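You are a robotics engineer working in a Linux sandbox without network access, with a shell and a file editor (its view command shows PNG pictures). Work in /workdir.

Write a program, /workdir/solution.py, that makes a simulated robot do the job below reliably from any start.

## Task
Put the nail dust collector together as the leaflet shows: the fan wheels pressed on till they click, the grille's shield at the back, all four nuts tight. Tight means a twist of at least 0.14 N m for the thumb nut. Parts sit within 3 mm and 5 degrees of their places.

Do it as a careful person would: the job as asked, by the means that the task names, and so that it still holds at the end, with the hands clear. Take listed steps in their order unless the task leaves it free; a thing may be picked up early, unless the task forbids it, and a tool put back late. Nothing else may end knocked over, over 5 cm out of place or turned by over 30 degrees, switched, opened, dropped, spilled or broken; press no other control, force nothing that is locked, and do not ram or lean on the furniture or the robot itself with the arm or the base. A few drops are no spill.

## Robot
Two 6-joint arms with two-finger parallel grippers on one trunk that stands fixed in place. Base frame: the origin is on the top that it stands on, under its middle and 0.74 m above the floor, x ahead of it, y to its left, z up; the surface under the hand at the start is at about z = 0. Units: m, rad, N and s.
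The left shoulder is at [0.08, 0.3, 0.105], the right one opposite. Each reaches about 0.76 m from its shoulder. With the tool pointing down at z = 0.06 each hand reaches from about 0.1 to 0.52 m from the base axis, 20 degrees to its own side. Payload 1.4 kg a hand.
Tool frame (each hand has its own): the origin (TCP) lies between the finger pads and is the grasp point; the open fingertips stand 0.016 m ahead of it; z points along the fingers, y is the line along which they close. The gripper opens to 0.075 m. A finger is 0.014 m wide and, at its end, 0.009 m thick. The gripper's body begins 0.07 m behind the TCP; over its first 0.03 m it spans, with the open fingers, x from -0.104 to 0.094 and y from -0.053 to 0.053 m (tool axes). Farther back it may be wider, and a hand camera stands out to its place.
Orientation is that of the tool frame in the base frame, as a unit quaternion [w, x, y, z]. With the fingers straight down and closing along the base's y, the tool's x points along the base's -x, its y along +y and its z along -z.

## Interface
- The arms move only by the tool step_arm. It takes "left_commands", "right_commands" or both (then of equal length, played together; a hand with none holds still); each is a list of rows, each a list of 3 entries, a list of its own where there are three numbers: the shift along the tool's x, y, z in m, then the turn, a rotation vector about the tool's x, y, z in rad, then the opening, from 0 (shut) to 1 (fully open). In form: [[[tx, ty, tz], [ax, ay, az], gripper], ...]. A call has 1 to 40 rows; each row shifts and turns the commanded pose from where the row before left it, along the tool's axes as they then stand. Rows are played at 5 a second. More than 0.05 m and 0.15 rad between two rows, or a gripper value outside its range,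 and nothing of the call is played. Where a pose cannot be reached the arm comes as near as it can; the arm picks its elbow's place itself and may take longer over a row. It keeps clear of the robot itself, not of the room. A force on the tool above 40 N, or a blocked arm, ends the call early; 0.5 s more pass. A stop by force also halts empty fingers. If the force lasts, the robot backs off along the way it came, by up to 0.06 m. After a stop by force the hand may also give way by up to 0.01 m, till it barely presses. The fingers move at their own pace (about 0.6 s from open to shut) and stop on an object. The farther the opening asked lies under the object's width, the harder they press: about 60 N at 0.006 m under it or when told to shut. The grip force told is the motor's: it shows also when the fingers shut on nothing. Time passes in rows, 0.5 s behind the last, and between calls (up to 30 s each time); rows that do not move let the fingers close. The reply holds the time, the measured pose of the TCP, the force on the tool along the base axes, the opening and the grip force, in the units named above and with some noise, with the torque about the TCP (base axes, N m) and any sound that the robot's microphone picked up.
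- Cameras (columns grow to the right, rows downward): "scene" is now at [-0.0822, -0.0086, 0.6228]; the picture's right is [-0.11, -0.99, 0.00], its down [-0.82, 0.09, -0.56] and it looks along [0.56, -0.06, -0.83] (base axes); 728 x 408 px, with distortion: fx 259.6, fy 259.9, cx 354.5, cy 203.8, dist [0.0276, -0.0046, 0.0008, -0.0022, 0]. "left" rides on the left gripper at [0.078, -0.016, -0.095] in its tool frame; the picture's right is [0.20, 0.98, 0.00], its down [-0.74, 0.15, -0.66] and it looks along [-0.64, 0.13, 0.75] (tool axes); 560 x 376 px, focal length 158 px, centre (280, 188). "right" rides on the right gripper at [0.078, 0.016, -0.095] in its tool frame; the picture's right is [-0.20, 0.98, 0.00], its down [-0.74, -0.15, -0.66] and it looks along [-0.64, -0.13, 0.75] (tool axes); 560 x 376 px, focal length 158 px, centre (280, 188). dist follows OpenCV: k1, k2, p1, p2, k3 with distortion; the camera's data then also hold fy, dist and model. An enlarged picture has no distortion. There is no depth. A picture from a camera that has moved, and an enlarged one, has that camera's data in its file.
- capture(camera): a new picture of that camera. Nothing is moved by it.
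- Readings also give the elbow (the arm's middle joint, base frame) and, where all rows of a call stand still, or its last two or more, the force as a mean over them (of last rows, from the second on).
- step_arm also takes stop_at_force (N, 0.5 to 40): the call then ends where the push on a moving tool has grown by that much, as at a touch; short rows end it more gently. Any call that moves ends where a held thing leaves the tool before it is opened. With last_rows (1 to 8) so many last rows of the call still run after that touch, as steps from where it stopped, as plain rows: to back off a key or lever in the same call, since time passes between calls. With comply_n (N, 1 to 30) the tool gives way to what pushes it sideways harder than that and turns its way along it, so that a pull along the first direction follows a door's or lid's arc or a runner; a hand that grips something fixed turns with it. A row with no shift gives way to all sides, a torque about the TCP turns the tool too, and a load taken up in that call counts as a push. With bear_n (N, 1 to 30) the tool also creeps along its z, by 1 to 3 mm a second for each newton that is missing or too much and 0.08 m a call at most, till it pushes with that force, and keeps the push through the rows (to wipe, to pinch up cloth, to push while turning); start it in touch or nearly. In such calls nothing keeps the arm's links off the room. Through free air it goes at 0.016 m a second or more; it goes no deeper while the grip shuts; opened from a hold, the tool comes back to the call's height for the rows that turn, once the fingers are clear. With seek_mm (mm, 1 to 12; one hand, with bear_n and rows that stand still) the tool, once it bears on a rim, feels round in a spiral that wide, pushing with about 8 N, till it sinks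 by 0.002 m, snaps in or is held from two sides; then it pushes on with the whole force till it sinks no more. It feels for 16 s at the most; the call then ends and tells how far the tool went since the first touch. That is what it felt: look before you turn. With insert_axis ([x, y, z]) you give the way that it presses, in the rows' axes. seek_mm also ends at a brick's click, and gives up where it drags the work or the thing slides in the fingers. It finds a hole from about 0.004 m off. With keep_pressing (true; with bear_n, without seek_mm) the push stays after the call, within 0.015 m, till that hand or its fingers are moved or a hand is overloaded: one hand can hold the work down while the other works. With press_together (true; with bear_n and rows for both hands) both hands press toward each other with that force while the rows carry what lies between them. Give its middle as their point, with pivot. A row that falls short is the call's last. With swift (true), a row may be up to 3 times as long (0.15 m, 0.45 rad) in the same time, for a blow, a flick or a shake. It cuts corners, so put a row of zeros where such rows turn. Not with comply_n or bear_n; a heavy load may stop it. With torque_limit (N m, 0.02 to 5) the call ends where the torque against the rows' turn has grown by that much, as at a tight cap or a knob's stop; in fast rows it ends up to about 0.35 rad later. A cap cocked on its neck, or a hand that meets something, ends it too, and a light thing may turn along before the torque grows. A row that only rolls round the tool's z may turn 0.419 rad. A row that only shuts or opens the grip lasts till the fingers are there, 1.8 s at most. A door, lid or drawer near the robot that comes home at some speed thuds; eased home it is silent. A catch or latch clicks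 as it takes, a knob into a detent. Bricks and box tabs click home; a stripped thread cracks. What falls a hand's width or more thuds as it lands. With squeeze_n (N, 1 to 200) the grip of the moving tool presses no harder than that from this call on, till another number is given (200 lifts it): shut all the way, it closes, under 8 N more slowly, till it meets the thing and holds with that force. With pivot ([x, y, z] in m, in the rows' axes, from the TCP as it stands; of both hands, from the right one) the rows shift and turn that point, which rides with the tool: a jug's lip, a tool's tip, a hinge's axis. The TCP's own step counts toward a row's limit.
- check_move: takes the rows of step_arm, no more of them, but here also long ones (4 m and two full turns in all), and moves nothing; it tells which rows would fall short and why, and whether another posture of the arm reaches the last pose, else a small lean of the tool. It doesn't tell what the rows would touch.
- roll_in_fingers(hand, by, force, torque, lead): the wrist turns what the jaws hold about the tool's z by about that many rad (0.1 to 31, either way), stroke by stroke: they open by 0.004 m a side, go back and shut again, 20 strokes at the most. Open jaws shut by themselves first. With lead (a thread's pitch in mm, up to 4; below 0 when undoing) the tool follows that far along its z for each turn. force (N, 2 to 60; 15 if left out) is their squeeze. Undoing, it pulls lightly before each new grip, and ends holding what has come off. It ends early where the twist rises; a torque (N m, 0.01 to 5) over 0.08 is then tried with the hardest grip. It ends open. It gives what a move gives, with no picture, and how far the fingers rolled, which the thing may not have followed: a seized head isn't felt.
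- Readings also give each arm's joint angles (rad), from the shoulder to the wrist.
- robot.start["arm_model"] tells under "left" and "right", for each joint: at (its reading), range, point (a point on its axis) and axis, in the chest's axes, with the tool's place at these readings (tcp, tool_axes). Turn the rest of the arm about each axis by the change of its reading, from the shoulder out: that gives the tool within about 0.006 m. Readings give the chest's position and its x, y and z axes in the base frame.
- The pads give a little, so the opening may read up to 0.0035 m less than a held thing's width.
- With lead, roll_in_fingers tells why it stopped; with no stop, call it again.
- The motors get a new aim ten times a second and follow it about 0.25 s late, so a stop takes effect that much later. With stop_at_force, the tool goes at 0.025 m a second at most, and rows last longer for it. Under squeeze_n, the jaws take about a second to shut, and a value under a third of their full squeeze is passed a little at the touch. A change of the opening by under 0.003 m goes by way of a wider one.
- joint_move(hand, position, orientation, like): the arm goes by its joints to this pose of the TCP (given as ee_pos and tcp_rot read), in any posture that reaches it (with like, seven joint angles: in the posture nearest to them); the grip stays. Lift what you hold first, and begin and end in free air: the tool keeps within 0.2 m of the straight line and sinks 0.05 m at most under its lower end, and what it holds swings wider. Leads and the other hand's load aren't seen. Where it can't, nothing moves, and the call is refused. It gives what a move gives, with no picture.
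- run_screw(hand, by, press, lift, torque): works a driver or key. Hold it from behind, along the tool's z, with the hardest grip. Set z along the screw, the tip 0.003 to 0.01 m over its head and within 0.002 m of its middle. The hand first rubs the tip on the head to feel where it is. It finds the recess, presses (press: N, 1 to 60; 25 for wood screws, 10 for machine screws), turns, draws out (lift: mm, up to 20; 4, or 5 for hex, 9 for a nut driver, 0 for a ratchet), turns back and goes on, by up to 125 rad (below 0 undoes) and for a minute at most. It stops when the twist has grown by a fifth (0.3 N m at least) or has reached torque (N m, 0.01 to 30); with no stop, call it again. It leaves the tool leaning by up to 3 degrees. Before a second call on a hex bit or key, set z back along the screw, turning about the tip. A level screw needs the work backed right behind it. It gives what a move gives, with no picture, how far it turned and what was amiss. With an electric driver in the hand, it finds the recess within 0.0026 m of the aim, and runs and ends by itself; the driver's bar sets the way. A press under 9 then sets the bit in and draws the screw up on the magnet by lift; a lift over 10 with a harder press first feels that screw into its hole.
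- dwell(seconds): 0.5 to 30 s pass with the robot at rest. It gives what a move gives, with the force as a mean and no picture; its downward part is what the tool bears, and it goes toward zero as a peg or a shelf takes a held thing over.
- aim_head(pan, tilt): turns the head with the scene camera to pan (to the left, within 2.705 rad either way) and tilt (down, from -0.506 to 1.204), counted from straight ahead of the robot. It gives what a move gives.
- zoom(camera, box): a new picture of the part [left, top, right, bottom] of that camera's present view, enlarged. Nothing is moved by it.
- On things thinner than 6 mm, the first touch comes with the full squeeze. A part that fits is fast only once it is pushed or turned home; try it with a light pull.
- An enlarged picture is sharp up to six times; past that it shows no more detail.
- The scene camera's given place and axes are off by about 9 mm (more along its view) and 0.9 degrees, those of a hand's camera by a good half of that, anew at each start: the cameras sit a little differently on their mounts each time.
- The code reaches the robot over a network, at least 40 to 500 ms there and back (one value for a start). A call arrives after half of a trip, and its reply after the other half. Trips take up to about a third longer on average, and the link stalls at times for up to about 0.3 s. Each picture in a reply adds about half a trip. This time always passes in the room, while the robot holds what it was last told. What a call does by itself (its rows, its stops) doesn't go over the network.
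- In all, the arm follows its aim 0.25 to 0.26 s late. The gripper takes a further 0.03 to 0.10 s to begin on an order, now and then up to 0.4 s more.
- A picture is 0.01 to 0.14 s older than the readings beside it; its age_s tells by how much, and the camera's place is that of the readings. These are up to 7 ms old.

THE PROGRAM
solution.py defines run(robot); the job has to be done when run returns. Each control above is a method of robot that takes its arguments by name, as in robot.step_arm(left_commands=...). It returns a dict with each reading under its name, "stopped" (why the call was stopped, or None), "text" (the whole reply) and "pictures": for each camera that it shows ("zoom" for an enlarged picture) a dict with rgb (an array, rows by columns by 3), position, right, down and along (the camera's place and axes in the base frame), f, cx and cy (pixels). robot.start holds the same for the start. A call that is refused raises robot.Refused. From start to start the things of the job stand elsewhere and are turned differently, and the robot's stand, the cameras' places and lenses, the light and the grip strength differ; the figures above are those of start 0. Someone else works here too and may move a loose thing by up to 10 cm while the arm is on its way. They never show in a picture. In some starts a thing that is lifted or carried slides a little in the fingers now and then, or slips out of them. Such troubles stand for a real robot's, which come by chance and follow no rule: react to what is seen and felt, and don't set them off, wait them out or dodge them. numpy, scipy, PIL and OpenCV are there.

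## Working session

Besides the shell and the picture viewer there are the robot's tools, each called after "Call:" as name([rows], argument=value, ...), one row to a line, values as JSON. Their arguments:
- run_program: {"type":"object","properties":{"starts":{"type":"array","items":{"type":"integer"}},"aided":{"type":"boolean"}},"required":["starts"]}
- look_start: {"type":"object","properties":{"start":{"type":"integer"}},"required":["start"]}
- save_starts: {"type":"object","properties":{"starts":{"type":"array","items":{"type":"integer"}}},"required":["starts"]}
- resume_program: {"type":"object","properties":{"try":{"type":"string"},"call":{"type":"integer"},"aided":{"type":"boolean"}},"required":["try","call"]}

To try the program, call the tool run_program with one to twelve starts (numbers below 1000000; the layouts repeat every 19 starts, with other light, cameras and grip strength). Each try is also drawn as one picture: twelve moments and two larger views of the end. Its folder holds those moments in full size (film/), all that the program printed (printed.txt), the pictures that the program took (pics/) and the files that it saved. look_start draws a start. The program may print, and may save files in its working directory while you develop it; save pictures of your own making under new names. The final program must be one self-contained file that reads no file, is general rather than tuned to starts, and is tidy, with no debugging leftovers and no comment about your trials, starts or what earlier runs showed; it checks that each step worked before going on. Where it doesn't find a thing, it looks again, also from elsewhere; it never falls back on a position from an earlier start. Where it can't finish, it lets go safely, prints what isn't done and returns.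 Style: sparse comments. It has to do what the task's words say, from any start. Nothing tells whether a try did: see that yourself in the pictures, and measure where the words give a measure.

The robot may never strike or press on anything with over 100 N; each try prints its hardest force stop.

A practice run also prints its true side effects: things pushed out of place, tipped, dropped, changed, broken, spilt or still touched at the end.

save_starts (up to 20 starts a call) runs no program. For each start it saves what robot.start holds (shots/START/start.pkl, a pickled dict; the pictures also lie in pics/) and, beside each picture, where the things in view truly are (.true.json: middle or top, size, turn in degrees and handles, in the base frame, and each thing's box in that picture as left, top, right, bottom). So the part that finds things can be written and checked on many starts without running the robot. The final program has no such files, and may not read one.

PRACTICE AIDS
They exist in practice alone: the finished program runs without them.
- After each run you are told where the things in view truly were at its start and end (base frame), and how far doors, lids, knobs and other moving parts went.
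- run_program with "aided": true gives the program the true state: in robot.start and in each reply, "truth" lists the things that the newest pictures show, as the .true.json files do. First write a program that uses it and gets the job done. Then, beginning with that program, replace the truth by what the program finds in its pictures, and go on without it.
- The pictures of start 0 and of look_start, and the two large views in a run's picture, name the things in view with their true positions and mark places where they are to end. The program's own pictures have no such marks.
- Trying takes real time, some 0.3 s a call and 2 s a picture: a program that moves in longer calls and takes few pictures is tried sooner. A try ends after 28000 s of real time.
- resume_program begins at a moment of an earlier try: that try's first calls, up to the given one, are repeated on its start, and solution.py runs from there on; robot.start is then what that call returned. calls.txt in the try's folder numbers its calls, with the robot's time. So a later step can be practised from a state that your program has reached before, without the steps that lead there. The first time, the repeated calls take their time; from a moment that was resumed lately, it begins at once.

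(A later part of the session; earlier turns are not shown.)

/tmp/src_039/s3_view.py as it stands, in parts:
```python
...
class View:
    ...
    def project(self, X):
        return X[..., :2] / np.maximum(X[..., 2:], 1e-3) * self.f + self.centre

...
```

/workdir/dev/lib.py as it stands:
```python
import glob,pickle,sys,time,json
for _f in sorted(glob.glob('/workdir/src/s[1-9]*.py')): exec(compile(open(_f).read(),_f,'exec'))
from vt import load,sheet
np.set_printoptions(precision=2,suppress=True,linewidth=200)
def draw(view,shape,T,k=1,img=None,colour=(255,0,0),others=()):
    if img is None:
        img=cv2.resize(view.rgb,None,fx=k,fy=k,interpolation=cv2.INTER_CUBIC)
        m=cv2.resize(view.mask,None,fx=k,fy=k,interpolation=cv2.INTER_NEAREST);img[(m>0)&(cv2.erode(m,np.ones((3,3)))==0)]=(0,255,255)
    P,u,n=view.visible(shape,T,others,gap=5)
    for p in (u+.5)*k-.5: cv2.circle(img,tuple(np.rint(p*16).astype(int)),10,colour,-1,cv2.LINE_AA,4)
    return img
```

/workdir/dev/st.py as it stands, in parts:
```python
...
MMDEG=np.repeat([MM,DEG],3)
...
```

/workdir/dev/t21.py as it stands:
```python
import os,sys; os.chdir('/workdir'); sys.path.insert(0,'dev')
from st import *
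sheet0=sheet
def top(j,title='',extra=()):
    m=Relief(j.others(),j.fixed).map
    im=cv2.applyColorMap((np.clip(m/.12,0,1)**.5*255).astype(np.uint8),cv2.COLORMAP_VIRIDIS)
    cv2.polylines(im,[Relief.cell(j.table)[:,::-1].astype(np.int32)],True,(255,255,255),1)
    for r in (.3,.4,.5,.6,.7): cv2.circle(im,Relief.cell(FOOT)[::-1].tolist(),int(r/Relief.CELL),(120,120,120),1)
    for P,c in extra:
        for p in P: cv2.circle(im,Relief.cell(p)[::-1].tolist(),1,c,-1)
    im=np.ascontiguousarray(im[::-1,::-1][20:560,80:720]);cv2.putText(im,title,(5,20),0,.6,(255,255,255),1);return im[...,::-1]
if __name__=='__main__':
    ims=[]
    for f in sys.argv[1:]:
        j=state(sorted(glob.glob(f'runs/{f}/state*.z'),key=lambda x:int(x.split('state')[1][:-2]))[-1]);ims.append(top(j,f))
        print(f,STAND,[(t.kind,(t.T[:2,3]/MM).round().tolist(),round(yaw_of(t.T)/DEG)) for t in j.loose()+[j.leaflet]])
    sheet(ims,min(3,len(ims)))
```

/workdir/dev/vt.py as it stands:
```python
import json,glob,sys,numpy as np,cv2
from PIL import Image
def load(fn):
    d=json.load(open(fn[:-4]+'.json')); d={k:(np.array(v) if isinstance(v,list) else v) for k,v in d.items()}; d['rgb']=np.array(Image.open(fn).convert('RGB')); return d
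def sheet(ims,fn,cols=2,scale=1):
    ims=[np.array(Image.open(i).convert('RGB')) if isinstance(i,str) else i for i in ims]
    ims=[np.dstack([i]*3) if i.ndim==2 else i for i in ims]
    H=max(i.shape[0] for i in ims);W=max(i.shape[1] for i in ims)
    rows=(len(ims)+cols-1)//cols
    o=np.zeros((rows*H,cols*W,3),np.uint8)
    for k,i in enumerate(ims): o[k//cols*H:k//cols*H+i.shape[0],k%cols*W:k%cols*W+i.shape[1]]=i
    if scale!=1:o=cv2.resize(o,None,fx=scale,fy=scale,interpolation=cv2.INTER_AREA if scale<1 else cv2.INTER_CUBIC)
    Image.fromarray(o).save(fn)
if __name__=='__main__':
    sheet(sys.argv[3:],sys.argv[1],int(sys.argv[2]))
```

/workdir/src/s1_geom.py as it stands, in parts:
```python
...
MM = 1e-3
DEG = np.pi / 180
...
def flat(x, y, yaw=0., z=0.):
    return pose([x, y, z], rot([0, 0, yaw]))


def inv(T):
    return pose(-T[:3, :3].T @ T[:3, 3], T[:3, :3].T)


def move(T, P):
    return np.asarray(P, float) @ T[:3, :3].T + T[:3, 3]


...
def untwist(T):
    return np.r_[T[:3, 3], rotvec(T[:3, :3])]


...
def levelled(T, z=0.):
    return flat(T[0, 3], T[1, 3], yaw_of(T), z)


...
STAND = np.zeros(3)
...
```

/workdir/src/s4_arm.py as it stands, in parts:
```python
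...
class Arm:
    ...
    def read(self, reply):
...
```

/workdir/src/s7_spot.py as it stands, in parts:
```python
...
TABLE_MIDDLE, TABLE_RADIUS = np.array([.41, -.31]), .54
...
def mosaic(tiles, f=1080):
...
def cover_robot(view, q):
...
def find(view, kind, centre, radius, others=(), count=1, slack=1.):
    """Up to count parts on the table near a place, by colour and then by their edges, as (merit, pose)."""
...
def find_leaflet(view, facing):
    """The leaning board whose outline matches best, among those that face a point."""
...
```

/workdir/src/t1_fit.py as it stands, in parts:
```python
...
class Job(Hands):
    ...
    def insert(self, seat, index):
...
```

```bash
cd /workdir && cat dev/f.sh; for s in 29 31 34 35 36 37 39 40 41; do echo "== $s"; grep -E "TROUBLE|STOPPED|HEARD" runs/040_start$s/log.txt | grep -v "torque" | cut -c1-200 | head -20; done; cat runs/040_start40/log.txt | cut -c1-250 | head -60
```

```text
f () 
{ 
    awk -v a=$2 -v b=$3 '$1>=a && $1<=b' /workdir/runs/$1/log.txt | grep -v -e ' survey ' -e ' calibrate ' -e ' sight ' | sed 's/np.float64//g; s/  */ /g; s/\[ /[/g' | cut -c1-${4:-120}
}
f "$@"
== 29
250 406s TROUBLE the motor did not go in 
630 1015s TROUBLE the grille slipped out 
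677 1060s TROUBLE the grille slipped out 
716 1106s TROUBLE the grille slipped out 
752 1150s TROUBLE the grille slipped out 
779 1193s STOPPED step_arm stopped in row 1 (right hand): the force on the tool passed its limit at 40 N (the readings are from after the stop); the commanded pose is now the measured one 
780 1194s TROUBLE the grille slipped out 
808 1236s TROUBLE the grille slipped out 
== 31
322 482s TROUBLE no guard is in sight 
377 564s TROUBLE no guard is in sight 
432 644s TROUBLE no guard is in sight 
487 726s TROUBLE no guard is in sight 
542 807s TROUBLE no guard is in sight 
597 888s TROUBLE no guard is in sight 
== 34
933 1893s TROUBLE the fingers miss the nut 
988 1977s TROUBLE no nut is in sight 
1043 2052s TROUBLE no nut is in sight 
1098 2129s TROUBLE no nut is in sight 
1153 2206s TROUBLE no nut is in sight 
1208 2282s TROUBLE no nut is in sight 
== 35
416 660s STOPPED step_arm stopped in row 10 (right hand): the held thing left the tool; the commanded pose is now the measured one 
416 660s TROUBLE the arm was stopped: stopped in row 10 (right hand): the held thing left the tool; the commanded pose is now the measured one 
979 1844s TROUBLE the fingers miss the nut 
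992 1860s TROUBLE the case is not in sight 
1005 1886s TROUBLE the case is not in sight 
1018 1911s TROUBLE the case is not in sight 
1031 1936s TROUBLE the case is not in sight 
1044 1960s TROUBLE the case is not in sight 
== 36
281 493s TROUBLE the fingers missed the wheel 
== 37
129 178s TROUBLE the fingers missed the nut 
1198 1995s STOPPED step_arm stopped in row 1 (right hand): the held thing left the tool; the commanded pose is now the measured one 
1220 2026s TROUBLE the fingers miss the nut 
1309 2185s STOPPED step_arm stopped in row 1 (right hand): the held thing left the tool; the commanded pose is now the measured one 
1316 2195s STOPPED step_arm stopped in row 1 (right hand): the held thing left the tool; the commanded pose is now the measured one 
1327 2208s TROUBLE the fingers miss the nut 
1384 2308s STOPPED step_arm stopped in row 1 (right hand): the held thing left the tool; the commanded pose is now the measured one 
1403 2332s TROUBLE the fingers miss the nut 
== 39
203 351s TROUBLE the motor is out of reach 
233 413s TROUBLE the motor is out of reach 
263 476s TROUBLE the motor is out of reach 
293 539s TROUBLE the motor is out of reach 
323 603s TROUBLE the motor is out of reach 
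353 669s TROUBLE the motor is out of reach 
== 40
9 7s TROUBLE Traceback (most recent call last):
15 36s STOPPED step_arm stopped in row 14 (right hand): the arm was blocked (forearm on something outside); the commanded pose is now the measured one 
15 36s TROUBLE the arm was stopped: stopped in row 14 (right hand): the arm was blocked (forearm on something outside); the commanded pose is now the measured one 
22 44s STOPPED step_arm stopped in row 4 (right hand): the arm was blocked (forearm on something outside); the commanded pose is now the measured one 
22 44s TROUBLE the arm was stopped: stopped in row 4 (right hand): the arm was blocked (forearm on something outside); the commanded pose is now the measured one 
32 58s STOPPED step_arm stopped in row 10 (right hand): the arm was blocked (forearm on something outside); the commanded pose is now the measured one 
32 58s TROUBLE the arm was stopped: stopped in row 10 (right hand): the arm was blocked (forearm on something outside); the commanded pose is now the measured one 
41 71s STOPPED step_arm stopped in row 6 (right hand): the arm was blocked (forearm on something outside); the commanded pose is now the measured one 
41 71s TROUBLE the arm was stopped: stopped in row 6 (right hand): the arm was blocked (forearm on something outside); the commanded pose is now the measured one 
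50 84s STOPPED step_arm stopped in row 6 (right hand): the arm was blocked (forearm on something outside); the commanded pose is now the measured one 
50 84s TROUBLE the arm was stopped: stopped in row 6 (right hand): the arm was blocked (forearm on something outside); the commanded pose is now the measured one 
52 87s STOPPED step_arm stopped in row 4 (right hand): the arm was blocked; the commanded pose is now the measured one 
== 41
363 519s TROUBLE the filter is not where it was 
384 557s TROUBLE the arm does not get there 
9 7s survey grille [] 
9 7s survey rest [(np.float64(0.58), 720.0, -424.0)] 
9 7s survey guard [(np.float64(0.7), 501.0, -581.0)] 
9 7s survey filter [(np.float64(0.48), 673.0, -522.0), (np.float64(0.43), 564.0, -475.0)] 
9 7s survey wheel [(np.float64(0.76), 82.0, -102.0)] 
9 7s survey motor [(np.float64(0.36), 281.0, -106.0), (np.float64(0.33), 308.0, 10.0)] 
9 7s survey nut [(np.float64(0.6), 248.0, -152.0), (np.float64(0.46), 188.0, -92.0), (np.float64(0.38), 420.0, -16.0), (np.float64(0.35), 365.0, -120.0)] 
9 7s TROUBLE Traceback (most recent call last):
  File "solution.py", line 2127, in work
    self.prepare()
    ~~~~~~~~~~~~^^
  File "solution.py", line 2099, in prepare
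    self.calibrate(3 if self.calibration.sights else 5)
    ~~~~~~~~~~~~~~^^^^^^^^^^^^^^^^^^^^^^^^^^^^^^^^^^^^^
  File "solution.py", line 1460, in calibrate
    q = postures.pop(int(np.argmax([calibration.gain(q) - .15 * np.abs(q - arm.q).sum() for q in postures])))
                         ~~~~~~~~~^^^^^^^^^^^^^^^^^^^^^^^^^^^^^^^^^^^^^^^^^^^^^^^^^^^^^^^^^^^^^^^^^^^^^^^^^
    return _wrapfunc(a, 'argmax', axis=axis, out=out, **kwds)
    return _wrapit(obj, method, *args, **kwds)
    result = getattr(arr, method)(*args, **kwds)
ValueError: attempt to get argmax of an empty sequence
 
15 36s STOPPED step_arm stopped in row 14 (right hand): the arm was blocked (forearm on something outside); the commanded pose is now the measured one 
15 36s TROUBLE the arm was stopped: stopped in row 14 (right hand): the arm was blocked (forearm on something outside); the commanded pose is now the measured one 
22 44s STOPPED step_arm stopped in row 4 (right hand): the arm was blocked (forearm on something outside); the commanded pose is now the measured one 
22 44s TROUBLE the arm was stopped: stopped in row 4 (right hand): the arm was blocked (forearm on something outside); the commanded pose is now the measured one 
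32 58s STOPPED step_arm stopped in row 10 (right hand): the arm was blocked (forearm on something outside); the commanded pose is now the measured one 
32 58s TROUBLE the arm was stopped: stopped in row 10 (right hand): the arm was blocked (forearm on something outside); the commanded pose is now the measured one 
41 71s STOPPED step_arm stopped in row 6 (right hand): the arm was blocked (forearm on something outside); the commanded pose is now the measured one 
41 71s TROUBLE the arm was stopped: stopped in row 6 (right hand): the arm was blocked (forearm on something outside); the commanded pose is now the measured one 
50 84s STOPPED step_arm stopped in row 6 (right hand): the arm was blocked (forearm on something outside); the commanded pose is now the measured one 
50 84s TROUBLE the arm was stopped: stopped in row 6 (right hand): the arm was blocked (forearm on something outside); the commanded pose is now the measured one 
52 87s STOPPED step_arm stopped in row 4 (right hand): the arm was blocked; the commanded pose is now the measured one 
63 99s fell short [ -4.8  -1.8 -24.8 -37.9   1.   13.1] 
71 113s real 213 cpu 48 
```

View /workdir/runs/040_start40/film.png

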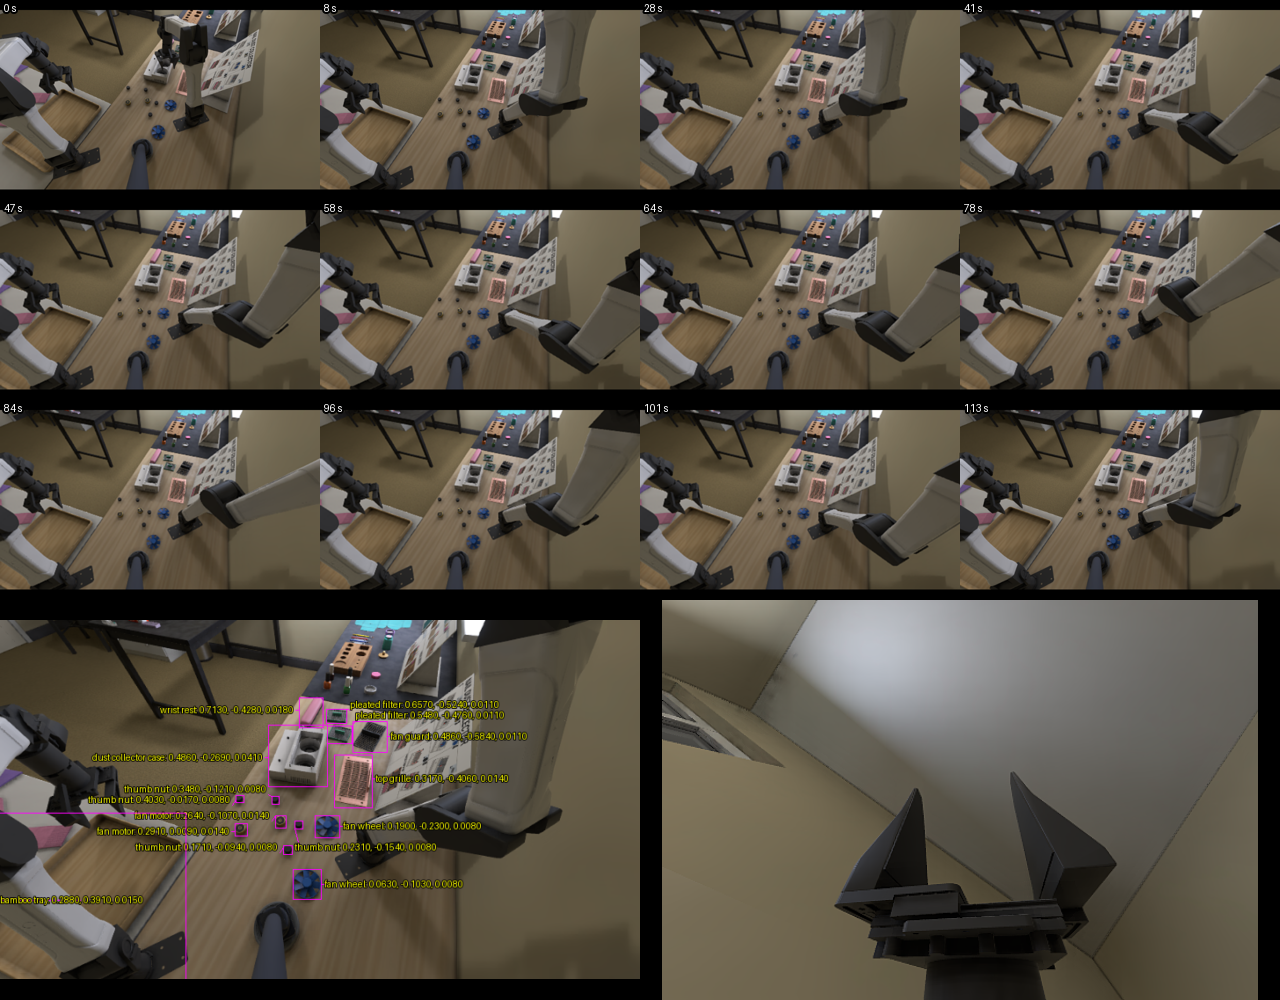

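```bash
cd /workdir && cat dev/t23.py; cat dev/st.py; ls runs/040_start40/ runs/040_start40/pics | head -60; ls shots | wc -l
```

```text
import os,sys; os.chdir('/workdir'); sys.path.insert(0,'dev')
from st import *
for r in sorted(glob.glob(f'runs/{sys.argv[1]}*')):
    L,V=pickle.load(open(r+'/log.pkl','rb'));j=state(sorted(glob.glob(r+'/state*.z'),key=lambda x:int(x.split('state')[1][:-2]))[0])
    th=[(x[0],t) for x in L if 'truth' in x[3] for t in x[3]['truth'] if 'leaflet' in t['name']]
    T=flat(*th[0][1]['centre'][:2],th[0][1]['yaw']*DEG)
    ch=[(a[0],b[0],b[1]['centre'][:2]) for a,b in zip(th,th[1:]) if np.abs(np.subtract(a[1]['centre'],b[1]['centre'])).max()>.0015]
    print(r[14:],(untwist(inv(T)@j.leaflet.T)/MMDEG)[[0,1,5]].round(),(STAND/MM).round(),ch)
from lib import *
import zlib
for _f in sorted(glob.glob('/workdir/src/t[1-9]*.py')): exec(compile(open(_f).read(),_f,'exec'))
_h=open('/workdir/dev/hook.py').read();exec(_h[_h.index('def _restore'):_h.index('def run')])
MMDEG=np.repeat([MM,DEG],3)
def note(*a,**k): pass
def state(fn):
    n,s,w=pickle.loads(zlib.decompress(open(fn,'rb').read()));j=_restore(s,{});j.calibration.apply();return j
def replay(run,k):
    log,views=pickle.load(open(run+'/log.pkl','rb'));_,n,T,f,c,seen,gap,mount=[v for v in views if v[0]==k][0]
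    calls=[l[0] for l in log if l[1] in('zoom','capture')];fns=sorted(glob.glob(run+'/pics/*.png'),key=lambda x:int(x.split('/')[-1].split('_')[0]))[-len(calls):]
    fn=fns[max(i for i,c in enumerate(calls) if c<=n)]
    v=View(load(fn));v.T=T
    for side in (-1, 1):
        v.cover(move(inv(mount), np.array([(x, side * (gap / MM / 2 + y), z) for z, xs, ys in ((18, (-9, 9), (0, 5)), (-20, (-45, 14), (0, 10)), (-66, (-70, 17), (0, 27))) for x in xs for y in ys]) * MM))
    return v,seen,[l for l in log if l[0]<=n and 'right_ee_pos' in l[3]][-1][3]

def truth(run,k,name):
    log,views=pickle.load(open(run+'/log.pkl','rb'));n=[v for v in views if v[0]==k][0][1]
    r=[l for l in log if l[0]<=n and l[1] in('zoom','capture')][-1][3]
    return [t for t in r['truth'] if t['name'].endswith(name)]
def overlay(v,shape,T,others=(),gamma=1):
    im=np.clip((v.rgb/np.percentile(v.rgb,99.5))**gamma*255,0,255).astype(np.uint8)
    if T is not None:
        for p in v.visible(shape,T,others,5)[1]: cv2.circle(im,tuple(np.rint(p*16).astype(int)),9,(255,0,0),-1,cv2.LINE_AA,4)
    return im
def sheet(ims,cols=3,fn='view/a.png'):
    ims=list(ims)+[0*ims[0]]*(-len(ims)%cols)
    cv2.imwrite('/workdir/'+fn,np.vstack([np.hstack(ims[i:i+cols]) for i in range(0,len(ims),cols)])[...,::-1])
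runs/040_start40/:
calls.txt
film
film.png
log.pkl
log.txt
pics
printed.txt
solution.py

runs/040_start40/pics:
000_left.json
000_left.png
000_right.json
000_right.png
000_scene.json
000_scene.png
004_scene.json
004_scene.png
005_zoom.json
005_zoom.png
006_zoom.json
006_zoom.png
007_zoom.json
007_zoom.png
008_zoom.json
008_zoom.png
009_zoom.json
009_zoom.png
010_zoom.json
010_zoom.png
19
```

```bash
cd /workdir && cat dev/lib.py; cat dev/dry.py | head -80; ls dev; cat runs/040_start40/pics/004_scene.json
```

```text
import glob,pickle,sys,time,json
for _f in sorted(glob.glob('/workdir/src/s[1-9]*.py')): exec(compile(open(_f).read(),_f,'exec'))
from vt import load,sheet
np.set_printoptions(precision=2,suppress=True,linewidth=200)
def draw(view,shape,T,k=1,img=None,colour=(255,0,0),others=()):
    if img is None:
        img=cv2.resize(view.rgb,None,fx=k,fy=k,interpolation=cv2.INTER_CUBIC)
        m=cv2.resize(view.mask,None,fx=k,fy=k,interpolation=cv2.INTER_NEAREST);img[(m>0)&(cv2.erode(m,np.ones((3,3)))==0)]=(0,255,255)
    P,u,n=view.visible(shape,T,others,gap=5)
    for p in (u+.5)*k-.5: cv2.circle(img,tuple(np.rint(p*16).astype(int)),10,colour,-1,cv2.LINE_AA,4)
    return img
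import os,sys; os.chdir('/workdir'); sys.path.insert(0,'dev')
from st import *
import lib; lib.note=note
from lay import layout
from t21 import top
TABLE=state('runs/038_start10/state144.z').table;STAND[:]=0
def parts(s):
    th=layout(s)
    for f in glob.glob(f'runs/038_start{s}/log.pkl')+[f for f in glob.glob('runs/04*/log.pkl')+glob.glob('runs/039*/log.pkl') if int(f.split('start')[1].split('/')[0])%19==s][:1]:
        for n,name,k,r in pickle.load(open(f,'rb'))[0][:40]:
            for t in r.get('truth',[]):
                if not any(t['name']==u['name'] and np.abs(np.subtract(t['centre'],u['centre'])).max()<.03 for u in th) and sum(t['name']==u['name'] for u in th)<len(SEATS.get(t['name'].split()[-1],[[0]])[0]): th.append(t)
    return [Thing(t['name'].split()[-1],flat(*t['centre'][:2],t['yaw']*DEG)) for t in th if t['name'].split()[-1] in SHAPES]
class FakeArm:
    gap=opening=OPEN;target=PARK;q=PARK
    def allows(s,q,o): return True
    def error(s,q): return 0*q
class Dry(Job):
    def __init__(s,things):
        s.arm=FakeArm();s.leaflet=[t for t in things if t.kind=='leaflet'][0];s.leaflet.T=s.leaflet.T@flat(-.012,0)
        s.things=[t for t in things if t is not s.leaflet];s.case=[t for t in things if t.kind=='case'][0];s.seated={}
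        s.fixed=np.maximum(Relief([s.leaflet],None,.006).map,robot_relief(s.arm));s.held=None;s.troubles=0;s.random=np.random.default_rng(0);s.log=[];s.marks=[]
        s.table=cv2.convexHull(np.vstack([TABLE,[FOOT * [1, -1], (-.05, -.15)]]+[footprint(t.shape,t.T,-.005) for t in s.things]).astype(np.float32))[:,0]
    def travel(s,goal):
        p=plan_travel(s.arm.target,goal,s.hand(),s.others(),s.fixed,lambda p:True)
        if p is None: raise Trouble('no way')
        s.arm.target=s.arm.q=goal
    def pick(s,t,G):
        s.arm.gap=s.arm.opening=min(width_of(t.kind)+.022,OPEN);q=ik(t.T@G);s.travel(above(q,.045));s.held,s.grip=t,G;s.arm.target=above(q,.03);s.arm.gap=s.arm.opening=width_of(t.kind)
        c=s.room(t,.022).cost(t.T@G)
        if c>2.6: s.log.append(f'{t.kind}@{c:.1f}')
        return True
    def put(s,T):
        s.travel(above(ik(T@s.grip,.03),.025));s.log.append('stow-'+s.held.kind[:3]);s.held.T=T;s.held=None
    def drag(s,t,step):
        room=Room(s.others(t),s.fixed,0)
        for k,step in enumerate((step,step/2,step/4)):
            T=plan_press(t,step,room)
            if T is not None:break
        else: raise Trouble('no press')
        s.arm.gap=s.arm.opening=0;q=ik(T);s.travel(above(q,.035));t.T=pose(step)@t.T;s.arm.target=above(ik(pose(step)@T),.05)
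        s.log.append(f'drag-{t.kind[:3]}({np.linalg.norm(step)*100:.0f}{"!"*k} q1={q[0]:.2f} t{np.arccos(-T[2,2])/DEG:.0f})')
    def carry_case(s,place):
        g=ik(place@s.grip,.03)
        if plan_travel(s.arm.target,above(g,.02),s.hand(),s.others(),s.fixed,lambda p:True,.022) is None: raise Trouble('no way case')
        s.held=None;s.set_case(place);s.arm.target=above(g,.05)
    def calibrate(s,n):pass
    def survey(s,anchored=False):pass
    def search(s,k): raise LookupError
    def preview(s,tool): s.travel(above(ik(tool),.02))
    def insert(s,seat,index):
        t=s.held;cost,place=best_turn(t.kind,s.case.T@seat,s.grip,s.seat_room(t),3)
        if cost>2.2: s.log.append(f'seat-{t.kind}:{cost:.1f}')
        seat=inv(s.case.T)@place;s.travel(above(ik(place@s.grip,.03),max(.088-seat[2,3],.03)));t.seat=seat;t.T=place;s.seated[t.kind,index]=t;s.held=None;t.fast=t.kind not in('wheel','nut')
    def click(s,w):
        G=pose((w.shape.top+TIP)*UP,DOWN);c,T=best_turn('wheel',w.T,G,s.room(w,-width_of('wheel')),5)
        if c>1.3: s.log.append(f'click:{c:.1f}')
    def tighten(s,n):
        k=len(s.free_turns(n))
        if k<22: s.log.append(f'turns:{k}')
def dry(s,seed=None):
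    things=parts(s);t0=time.time();tag=''
    if seed is not None:
        r=np.random.default_rng(seed*19+s)
        for _ in range(99):
            t=r.choice([t for t in things if t.kind not in('leaflet',)]);a=r.uniform(0,7);d=r.uniform(.05,.1);T=pose([d*np.cos(a),d*np.sin(a),0])@t.T
            if inside(TABLE,[T[:2,3]]) and reach_of(T)>.1 and np.hypot(*T[:2,3])>.09 and not any(overlap(footprint(t.shape,T,.005),footprint(u.shape,u.T))>0 for u in things if u is not t): t.T=T;tag=f'{t.kind}->{T[:2,3].round(2)}';break
    j=Dry(things)
    try:
        j.move_case()
        for st in ORDER:
            try: j.step(*st)
            except LookupError: j.log.append('absent-'+st[0])
    except Trouble as e: j.log.append(f'FAIL {e}')
    print(s,seed,tag,*j.log,f'{time.time()-t0:.0f}s',flush=True);return j
if __name__=='__main__':
    for a in sys.argv[1:]:
        s,_,seed=a.partition(':');j=dry(int(s),int(seed) if seed else None)
    if len(sys.argv)==2: sheet([top(j)],1)
D15.pkl
ba.py
ba2.py
base.py
common.py
dry.py
dry.sh
e1.py
e10.py
e11.py
e12.py
e13.py
e14.py
e15.py
e16.py
e17.py
e18.py
e19.py
e2.py
e20.py
e3.py
e4.py
e5.py
e6.py
e7.py
e8.py
e9.py
ed.py
f.sh
hook.py
k0.py
kin.py
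l.sh
lay.py
lib.py
log.py
mk.py
o.py
q.py
shapes.py
st.py
sv.py
t.py
t10.py
t11.py
t12.py
t13.py
t14.py
t15.py
t16.py
t17.py
t18.py
t19.py
t2.py
t20.py
t21.py
t22.py
t23.py
t24.py
t25.py
t26.py
t27.py
t28.py
t29.py
t3.py
t30.py
t31.py
t32.py
t4.py
t5.py
t6.py
t7.py
t8.py
t9.py
tn.py
tr.py
vis.py
vt.py
x1.py
{"position": [-0.0878, -0.0346, 0.6248], "right": [-0.433, -0.9014, 0.0], "down": [-0.7338, 0.3525, -0.5807], "along": [0.5235, -0.2514, -0.8141], "f": 268.5, "cx": 354.5, "cy": 203.8, "fy": 268.8, "dist": [0.0276, -0.0046, 0.0008, -0.0022, 0], "model": "radial", "age_s": 0.084}
```

```bash
cd /workdir && cat dev/vt.py | head -30; cat > dev/u1.py <<'EOF'
import os,sys; os.chdir('/workdir'); sys.path.insert(0,'dev')
from st import *
def picfiles(run):
    log,views=pickle.load(open(run+'/log.pkl','rb'))
    calls=[l[0] for l in log if l[1] in('zoom','capture')];fns=sorted(glob.glob(run+'/pics/*.png'),key=lambda x:int(x.split('/')[-1].split('_')[0]))[-len(calls):]
    return log,views,dict(zip(calls,fns))
def surveys(run):
    log,views,F=picfiles(run)
    for l in log:
        if l[1]=='capture' and l[2]['camera']=='scene':
            n=l[0];q=[x for x in log if x[0]<=n and 'right_joint angles' in x[3]][-1][3]
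            yield n,F[n],[F[n+1+i] for i in range(6)],np.delete(q['right_joint angles'],2),l[3].get('truth',[])
def first(run):
    n,w,tiles,q,truth=next(surveys(run));view=mosaic([load(f) for f in tiles]);STAND[:]=0;cover_robot(view,q)
    return View(load(w)),view,truth
if __name__=='__main__':
    run=sys.argv[1];board,view,truth=first(run)
    found=find(view,'case',TABLE_MIDDLE,.45,slack=6);T=found[0][1];print(found[0][0],untwist(T)/MMDEG)
    view.T=board.T=levelled(T)@inv(T)@view.T
    L=find_leaflet(board,T[:2,3]);print(untwist(L)/MMDEG,[t for t in truth if 'leaflet' in t['name']])
    corners = np.array([(-208, -91, 2), (208, -91, 2), (208, 55, 265), (-208, 55, 265), (-208, -91, 2)]) * MM
    im=cv2.resize(board.rgb,None,fx=2,fy=2,interpolation=cv2.INTER_CUBIC)
    cv2.polylines(im,[(board.project(move(inv(board.T)@L,corners))*2).astype(np.int32)],True,(255,0,0))
    t=[t for t in truth if 'leaflet' in t['name']][0];L=flat(*t['centre'][:2],t['yaw']*DEG)
    cv2.polylines(im,[(board.project(move(inv(board.T)@L,corners))*2).astype(np.int32)],True,(0,255,0))
    sheet([im],1)
EOF
python3 dev/u1.py runs/040_start40
```

```text
import json,glob,sys,numpy as np,cv2
from PIL import Image
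def load(fn):
    d=json.load(open(fn[:-4]+'.json')); d={k:(np.array(v) if isinstance(v,list) else v) for k,v in d.items()}; d['rgb']=np.array(Image.open(fn).convert('RGB')); return d
def sheet(ims,fn,cols=2,scale=1):
    ims=[np.array(Image.open(i).convert('RGB')) if isinstance(i,str) else i for i in ims]
    ims=[np.dstack([i]*3) if i.ndim==2 else i for i in ims]
    H=max(i.shape[0] for i in ims);W=max(i.shape[1] for i in ims)
    rows=(len(ims)+cols-1)//cols
    o=np.zeros((rows*H,cols*W,3),np.uint8)
    for k,i in enumerate(ims): o[k//cols*H:k//cols*H+i.shape[0],k%cols*W:k%cols*W+i.shape[1]]=i
    if scale!=1:o=cv2.resize(o,None,fx=scale,fy=scale,interpolation=cv2.INTER_AREA if scale<1 else cv2.INTER_CUBIC)
    Image.fromarray(o).save(fn)
if __name__=='__main__':
    sheet(sys.argv[3:],sys.argv[1],int(sys.argv[2]))
0.5014448575211281 [ 504.82 -269.69  -12.06   -0.15    0.23  142.89]
[ 262.2  -444.25    0.      0.      0.    117.44] []Traceback (most recent call last):
  File "/workdir/dev/u1.py", line 24, in <module>
    t=[t for t in truth if 'leaflet' in t['name']][0];L=flat(*t['centre'][:2],t['yaw']*DEG)
      ~~~~~~~~~~~~~~~~~~~~~~~~~~~~~~~~~~~~~~~~~~~~^^^
IndexError: list index out of range
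```

View /workdir/view/a.png

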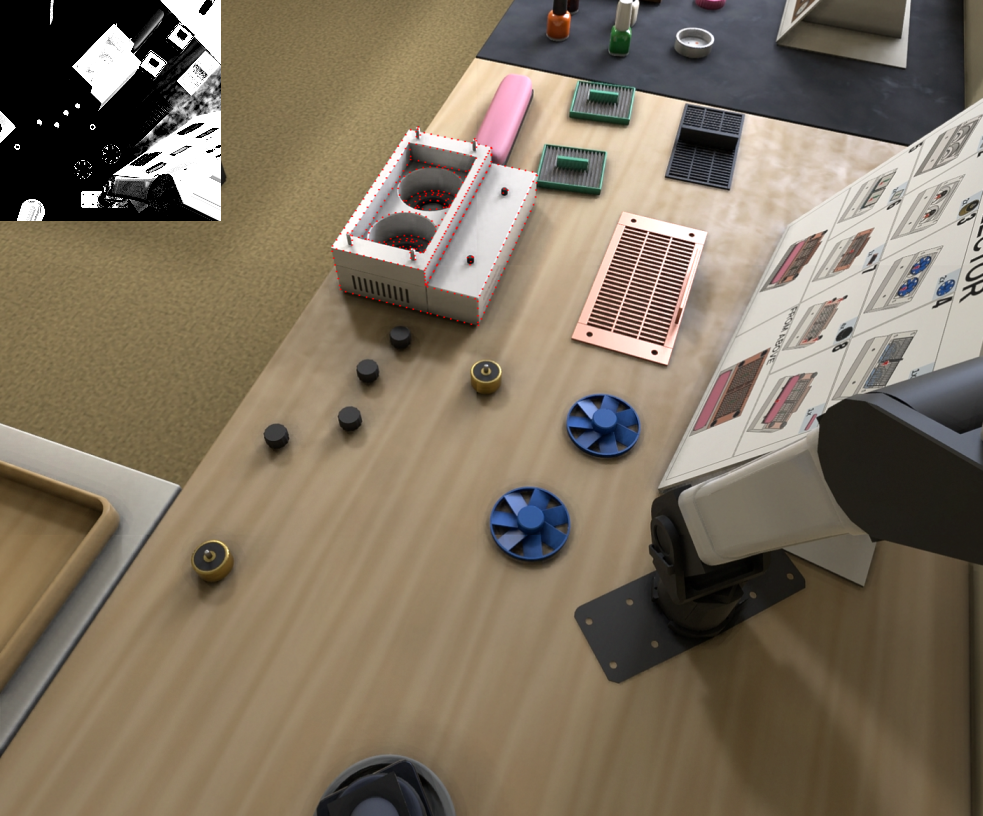

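```bash
cd /workdir && python3 - <<'EOF'
s=open('dev/u1.py').read()
s=s.replace("    return View(load(w)),view,truth\n","    truth=json.load(open(glob.glob('shots/%d/pics/*scene.true.json'%(int(run.split('start')[1])%19))[0]))\n    return View(load(w)),view,truth\n")
open('dev/u1.py','w').write(s)
EOF
ls shots/2 shots/2/pics; head -c 600 shots/2/pics/*scene.true.json; python3 dev/u1.py runs/040_start40
```

```text
shots/2:
pics
start.pkl

shots/2/pics:
000_left.json
000_left.png
000_left.true.json
000_right.json
000_right.png
000_right.true.json
000_scene.json
000_scene.png
000_scene.true.json
{"time_s": 0.0, "things": [{"name": "dust collector case", "centre": [0.486, -0.269, 0.041], "size": [0.22, 0.165, 0.081], "yaw": 143.0, "tilt": 0, "foot_top_z": [0.0, 0.081], "box": [276, 101, 335, 161]}, {"name": "fan motor", "centre": [0.291, 0.009, 0.014], "size": [0.032, 0.032, 0.028], "yaw": -33.0, "tilt": 0, "foot_top_z": [0.0, 0.028], "box": [251, 213, 265, 226]}, {"name": "pleated filter", "centre": [0.548, -0.476, 0.011], "size": [0.079, 0.084, 0.021], "yaw": 134.0, "tilt": 0, "foot_top_z": [0.0, 0.021], "box": [340, 91, 353, 109]}, {"name": "fan motor", "centre": [0.264, -0.107, 0.00.5014448575211281 [ 504.82 -269.69  -12.06   -0.15    0.23  142.89]Traceback (most recent call last):
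  File "/workdir/dev/u1.py", line 21, in <module>
    L=find_leaflet(board,T[:2,3]);print(untwist(L)/MMDEG,[t for t in truth if 'leaflet' in t['name']])
                                                                                           ~^^^^^^^^
TypeError: string indices must be integers, not 'str'
```

```bash
cd /workdir && sed -i "s/%19))\[0\]))/%19))[0]))['things']/" dev/u1.py && python3 dev/u1.py runs/040_start40 && python3 - <<'EOF'
import json,glob,numpy as np
for s in range(19):
    th=json.load(open(f'/workdir/shots/{s}/pics/000_scene.true.json'))['things']
    for t in th:
        if 'leaflet' in t['name']:
            c=np.array(t['centre'][:2]);d=c-[.06,-.3];print(s,c,t['yaw'],round(np.hypot(*d),3),round(np.degrees(np.arctan2(d[1],d[0]))),t['size'])
EOF
```

```text
0.5014448575211281 [ 504.82 -269.69  -12.06   -0.15    0.23  142.89]
[ 262.2  -444.25    0.      0.      0.    117.44] [{'name': 'dust collector leaflet', 'centre': [0.242, -0.609, 0.133], 'size': [0.42, 0.193, 0.265], 'yaw': 132.0, 'tilt': 0, 'foot_top_z': [0.0, 0.265], 'box': [402, 13, 492, 191]}]
0 [ 0.198 -0.566] 130.0 0.3 -63 [0.42, 0.193, 0.265]
1 [ 0.249 -0.604] 134.0 0.358 -58 [0.42, 0.193, 0.265]
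2 [ 0.242 -0.609] 132.0 0.359 -60 [0.42, 0.193, 0.265]
3 [ 0.206 -0.545] 132.0 0.285 -59 [0.42, 0.193, 0.265]
4 [ 0.197 -0.565] 130.0 0.298 -63 [0.42, 0.193, 0.265]
5 [ 0.298 -0.664] 132.0 0.435 -57 [0.42, 0.193, 0.265]
6 [ 0.228 -0.588] 134.0 0.333 -60 [0.42, 0.193, 0.265]
7 [ 0.255 -0.587] 138.0 0.347 -56 [0.42, 0.193, 0.265]
8 [ 0.24 -0.62] 131.0 0.367 -61 [0.42, 0.193, 0.265]
9 [ 0.212 -0.586] 136.0 0.324 -62 [0.42, 0.193, 0.265]
10 [ 0.279 -0.563] 135.0 0.342 -50 [0.42, 0.193, 0.265]
11 [ 0.223 -0.578] 126.0 0.322 -60 [0.42, 0.193, 0.265]
12 [ 0.237 -0.573] 139.0 0.325 -57 [0.42, 0.193, 0.265]
13 [ 0.202 -0.54 ] 134.0 0.279 -59 [0.42, 0.193, 0.265]
14 [ 0.231 -0.583] 139.0 0.331 -59 [0.42, 0.193, 0.265]
15 [ 0.296 -0.646] 135.0 0.419 -56 [0.42, 0.193, 0.265]
16 [ 0.224 -0.56 ] 135.0 0.307 -58 [0.42, 0.193, 0.265]
17 [ 0.205 -0.556] 125.0 0.294 -60 [0.42, 0.193, 0.265]
18 [ 0.294 -0.578] 140.0 0.363 -50 [0.42, 0.193, 0.265]
```

View /workdir/view/a.png

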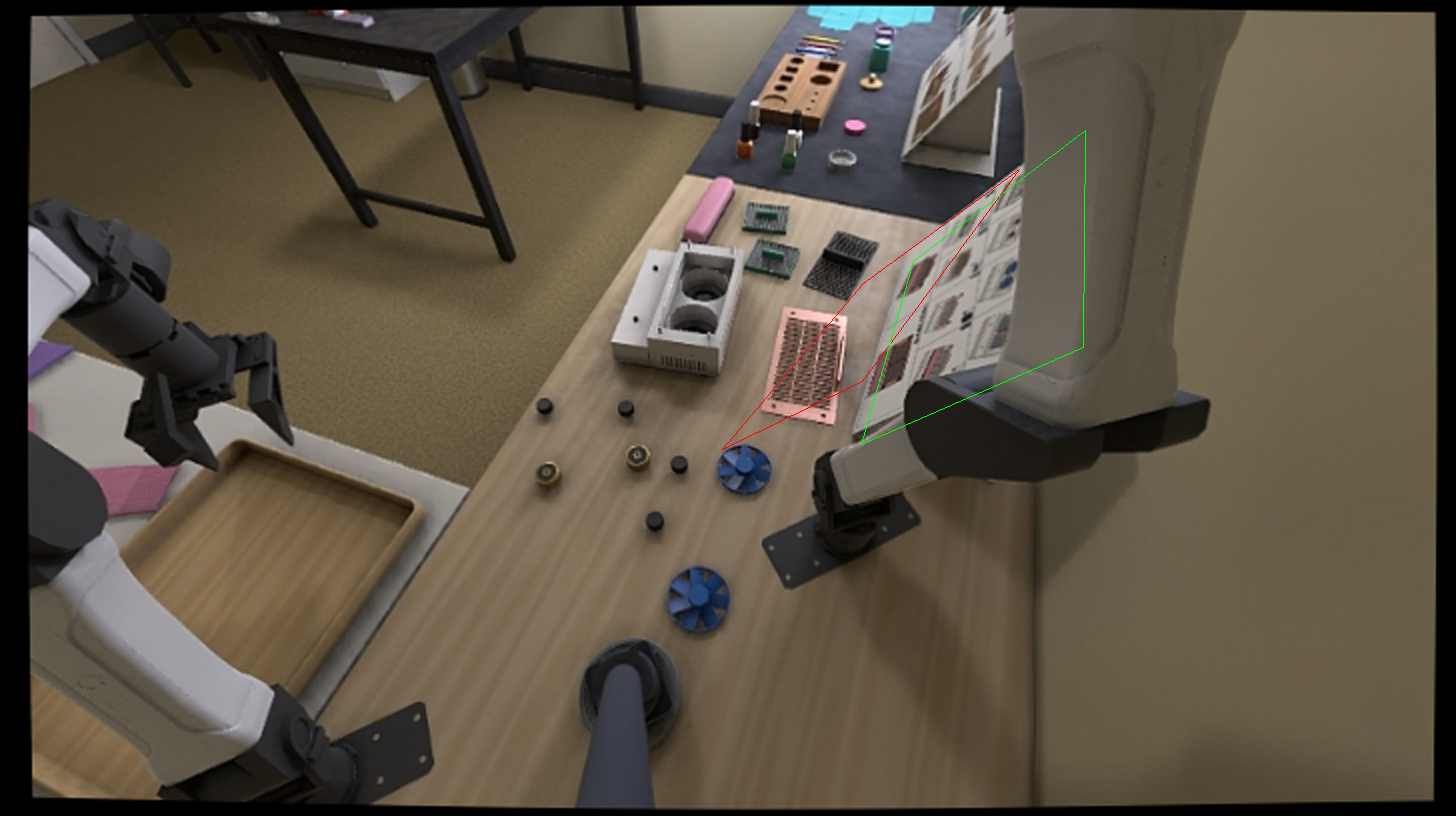

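```bash
cd /workdir && bash dev/f.sh 040_start34 895 940 150; echo; bash dev/f.sh 040_start35 945 995 150
```

```text
897 1827s measure grille 0.71 [-4.1 -0.9 4. -0.4 -0.7 0.1] #155
901 1838s stroke 5.2 False 21.2 [3. -1.5] [4.7 0.9 1.5 -0.1 1.4 -0.4] 
905 1844s measure grille 0.69 [-8.4 1.1 4.2 0. -0.8 -0. ] #156
908 1851s stroke 5.2 False 9.6 [5.8 -4.9] [6.3 3.6 -1.2 -0.9 1.5 0.5] 
912 1856s measure grille 0.69 [-0.1 -1.2 3.2 -0.6 -1. -0. ] #157
915 1864s stroke 7.0 False 19.7 [0. 1.5] [14.4 6.7 -1.5 -1.3 3.5 -0.7] 
919 1870s measure grille 0.7 [-4.6 1.2 4. -0.1 -0.8 -0.1] #158
922 1878s stroke 7.0 False 0.1 [2.7 -2.3] [5.1 4.4 -1.2 -1.4 1.3 0. ] 
926 1882s measure grille 0.67 [-4.7 -0.1 3.2 -0.4 -0.9 0.1] #159
929 1890s stroke 7.0 False 0.0 [3.2 -2.2] [1.9 4.8 0. -0.9 0.7 -0.1] 
932 1893s measure grille 0.61 [-7.2 -1.6 -12.9 0.7 -3.8 1.1] #160
933 1893s TROUBLE the fingers miss the nut 

946 1790s stroke 5.2 False 20.9 [3.7 -3.1] [4.5 1. 0.9 0.3 1.5 -0.7] 
950 1796s measure grille 0.72 [-7.2 0.1 3.1 0.3 -0.3 -0.1] #165
954 1806s stroke 7.0 False 19.1 [5.5 -4.1] [15. 6.3 -1. -1.2 3.8 -0.7] 
958 1811s measure grille 0.67 [-6.7 -1.6 1.8 -0.4 -0.6 0.1] #166
961 1819s stroke 7.0 False 0.1 [5.8 -2.9] [3.1 4.5 -0. -1.5 0.7 0.2] 
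965 1823s measure grille 0.74 [-4.2 1.2 3.5 0.4 -0.2 -0.3] #167
968 1830s stroke 7.0 False 0.1 [2.6 -2. ] [-0.1 1.1 -0.5 -0.6 0.3 -0.2] 
972 1835s measure grille 0.69 [-7.4 -0.6 2.7 0.2 -0.4 0. ] #168
975 1842s stroke 7.0 False 0.0 [5.9 -4.1] [0. 1.5 -1.4 0.1 0.2 -0.1] 
978 1844s measure grille 0.74 [-6.6 0.2 3.1 0.2 -0. 0. ] #169
979 1844s TROUBLE the fingers miss the nut 
992 1860s measure case 0.39 [-15. 3.3 3.5 2. 0.9 -0.3] #170
```

```bash
cd /workdir && bash dev/f.sh 040_start34 700 897 130 | grep -v -e "lowered" -e settled; cat dev/o.py; python3 dev/o.py 040_start34 153 154 155 156 157 160
```

```text
701 1376s stroke 33.8 False 20.9 [-0.1 -0.1] [-1.2 -0.7 0.2 0.5 -0.3 -0.2] 
705 1383s measure grille 0.57 [-0.3 -0.5 2.8 -0. -0.6 -0.1] #128
708 1400s stroke 37.5 False 20.9 [-0.5 0.5] [-1.7 0.1 -0.3 0.2 -0.2 -0.2] 
712 1408s measure grille 0.63 [-1.7 -0.5 0.7 -0.4 0.5 -0. ] #129
715 1417s STOPPED step_arm stopped in row 6 (right hand): the torque grew by the amount asked; the commanded pose is now the measu
715 1417s stroke 38.1 True 20.5 [1. -0.2] [-1.1 0.3 -1.2 -0.6 -0.2 2.4] 
720 1423s measure grille 0.7 [0.4 0.3 1. -1.2 0.2 -0.5] #130
723 1434s STOPPED step_arm stopped in row 13 (right hand): the torque grew by the amount asked; the commanded pose is now the meas
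723 1434s wring stopped in row 13 (r [-0.3 -0.1 -0. 0.3 -0.2 10. ] 
724 1437s STOPPED step_arm stopped in row 6 (right hand): the torque grew by the amount asked; the commanded pose is now the measu
724 1437s wring stopped in row 6 (ri [0. -0.1 0.1 0.1 0. 2.7] 
724 1437s tight 38.1 
726 1440s CHECKPOINT 10 
726 1440s fetch nut [427.1 -195.5] [(2.0), (2.1), (2.1)] 
730 1447s measure nut 0.67 [0.8 1.3 3. 0.3 -0.5 0.3] #131
734 1455s at grasp nut 0.3 [0.7 -0.7 1.3 -0.1 0. -0.1] [0.3 -0.7 -0.5 0.3 0.4 0.3] 
735 1456s grip 20.3 56.8 [0.7 -0. 1.5 -0. 0. -0. ] 
737 1458s held 1 0.68 [-0.4 -0.2 0.7 -0.1 0.5 0. ] #132
737 1458s turn 2.0 
742 1467s measure grille 0.72 [-1.3 2. 3.7 -0.7 -1. 0.5] #133
743 1467s held 0.4 0.6 [-0.8 -0. 0.9 0.7 1.3 0. ] #134
743 1467s stud 0.26 [0. 0.] #135
746 1476s dipped [-0. -0.2 12.7 0.2 -0.2 -0.2] [-1.9, -3.6, 4.7] 
747 1481s stirred [-0.2 -0.4 12.9 0.3 0.2 -0. ] [-2.0, -4.4, 3.1] 
752 1491s dipped [-1.4 -0.4 5.7 -0.3 1.3 -0.1] [-1.1, -5.0, 1.5] 
761 1505s measure grille 0.66 [-0.8 1. 3.2 0.6 -0.9 0. ] #136
765 1519s stroke 3.8 False 21.1 [0.1 -1.3] [-0.2 -0.8 0.4 0.2 -0.2 -0.4] 
769 1526s measure grille 0.68 [-1.3 -1.5 3.7 0.3 -1.1 0.2] #137
772 1538s stroke 7.5 False 21.2 [0.4 0.3] [0.3 -1.2 1.9 0.7 -0.3 -0.2] 
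776 1546s measure grille 0.7 [-1.2 -0.6 4. 0.2 -1. 0.1] #138
779 1558s stroke 11.2 False 20.8 [-0.1 0.2] [1. -1. -0.2 0.2 -0.1 -0.4] 
783 1566s measure grille 0.62 [-0.8 1.4 2.2 2.6 -1. -0.4] #139
786 1578s stroke 15.0 False 20.8 [-0.5 -0.6] [0.5 -0.5 -0.7 0.1 -0.2 -0.4] 
791 1588s measure grille 0.69 [-1.2 -3.9 3.5 -0.2 -1.3 -0. ] #140
794 1600s stroke 18.8 False 20.7 [0.6 0.6] [1. -1.2 3.3 1.1 -0.2 -0.7] 
798 1608s measure grille 0.67 [-1.7 -0.2 4.3 0. -0.8 0.3] #141
801 1620s stroke 22.5 False 21.1 [-0.1 -0.1] [0.5 -1. 0.5 0.3 -0.4 -0.4] 
805 1628s measure grille 0.63 [-0.6 -0.3 4. 0.1 -0.9 0. ] #142
808 1640s stroke 26.2 False 20.9 [-0.2 0.4] [0.1 -1. 0.9 0.6 -0.3 -0.3] 
812 1647s measure grille 0.7 [-1.1 -0.1 3.7 0.4 -0.9 0. ] #143
815 1659s stroke 30.0 False 21.2 [0.1 -0.1] [0.9 -0.9 -0.9 0.2 -0.1 -0.1] 
819 1667s measure grille 0.71 [-0.8 -0.4 3.7 0.4 -1. -0. ] #144
822 1679s stroke 33.8 False 21.3 [-0.2 0.2] [-1. -0.8 0.6 0.8 -0.4 -0.3] 
826 1686s measure grille 0.7 [-1.1 -0.4 3.6 0.4 -1.1 -0.1] #145
829 1698s stroke 37.5 False 21.2 [0. 0.] [0.4 -0.6 1.6 0.8 -0.2 -0.3] 
833 1706s measure grille 0.68 [-0.4 -0.9 4.3 0.4 -1.1 -0. ] #146
836 1715s STOPPED step_arm stopped in row 6 (right hand): the torque grew by the amount asked; the commanded pose is now the measu
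836 1715s stroke 38.1 True 21.0 [-0.5 0.8] [0.5 0.7 1.3 -0.8 0.6 1.2] 
842 1723s measure grille 0.63 [-0.9 0.1 3.2 1.9 -0.5 -0. ] #147
845 1731s STOPPED step_arm stopped in row 7 (right hand): the torque grew by the amount asked; the commanded pose is now the measu
845 1731s wring stopped in row 7 (ri [-0.1 0.2 -0.1 0.2 -0.2 3.4] 
846 1734s STOPPED step_arm stopped in row 5 (right hand): the torque grew by the amount asked; the commanded pose is now the measu
846 1734s wring stopped in row 5 (ri [-0.4 -0. 0. 0.1 0. 2. ] 
846 1734s tight 38.1 
848 1737s CHECKPOINT 11 
848 1737s fetch nut [400.8 -68. ] [(2.1), (2.2), (2.2)] 
852 1746s measure nut 0.72 [-0.2 2.7 3.9 0.4 -0.3 0.5] #148
856 1753s at grasp nut 1.2 [-0.3 -1.3 3.3 0.2 0.2 0.1] [0.2 -1.3 0.3 0.2 0.3 0.4] 
857 1755s grip 20.9 56.5 [-0.4 -0. 4.5 0. 0.4 0. ] 
859 1757s held 1 0.66 [-0.5 -0. 0.9 0. 0.8 -0. ] #149
859 1757s turn 2.0 
864 1765s measure grille 0.7 [-2. -1.8 3.6 -0.4 -1.2 -0.3] #150
865 1765s held 0.4 0.65 [-1. -0.2 1.2 0.5 0.4 0.2] #151
865 1765s stud 0.24 [0. -0.1] #152
871 1779s dipped [-1.5 0.6 5.9 0.6 1.4 0. ] [-3.5, -5.1, 0.4] 
881 1793s measure grille 0.68 [-1.4 0.3 3.8 -0.4 -0.4 -1. ] #153
886 1805s stroke 1.8 False 20.9 [1.5 0.6] [-0.2 -1.6 -0.8 0.2 0.4 -0.3] 
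890 1812s measure grille 0.74 [-0.6 0.6 4.9 0.2 -0.7 0.2] #154
893 1821s stroke 3.5 False 21.4 [-0.1 -0.5] [-0.2 -1. 2.2 0.4 0.2 -0.4] 
897 1827s measure grille 0.71 [-4.1 -0.9 4. -0.4 -0.7 0.1] #155
import sys,glob
sys.path.insert(0,'/workdir/dev')
from vt import sheet
r=sorted(glob.glob(f'/workdir/runs/{sys.argv[1]}*'))[-1];n=[int(x) for x in sys.argv[2:]]
sheet([f'{r}/o{i:03d}.jpg' for i in n],'/workdir/view/a.png',min(3,len(n)) if len(n)!=4 else 2)
```

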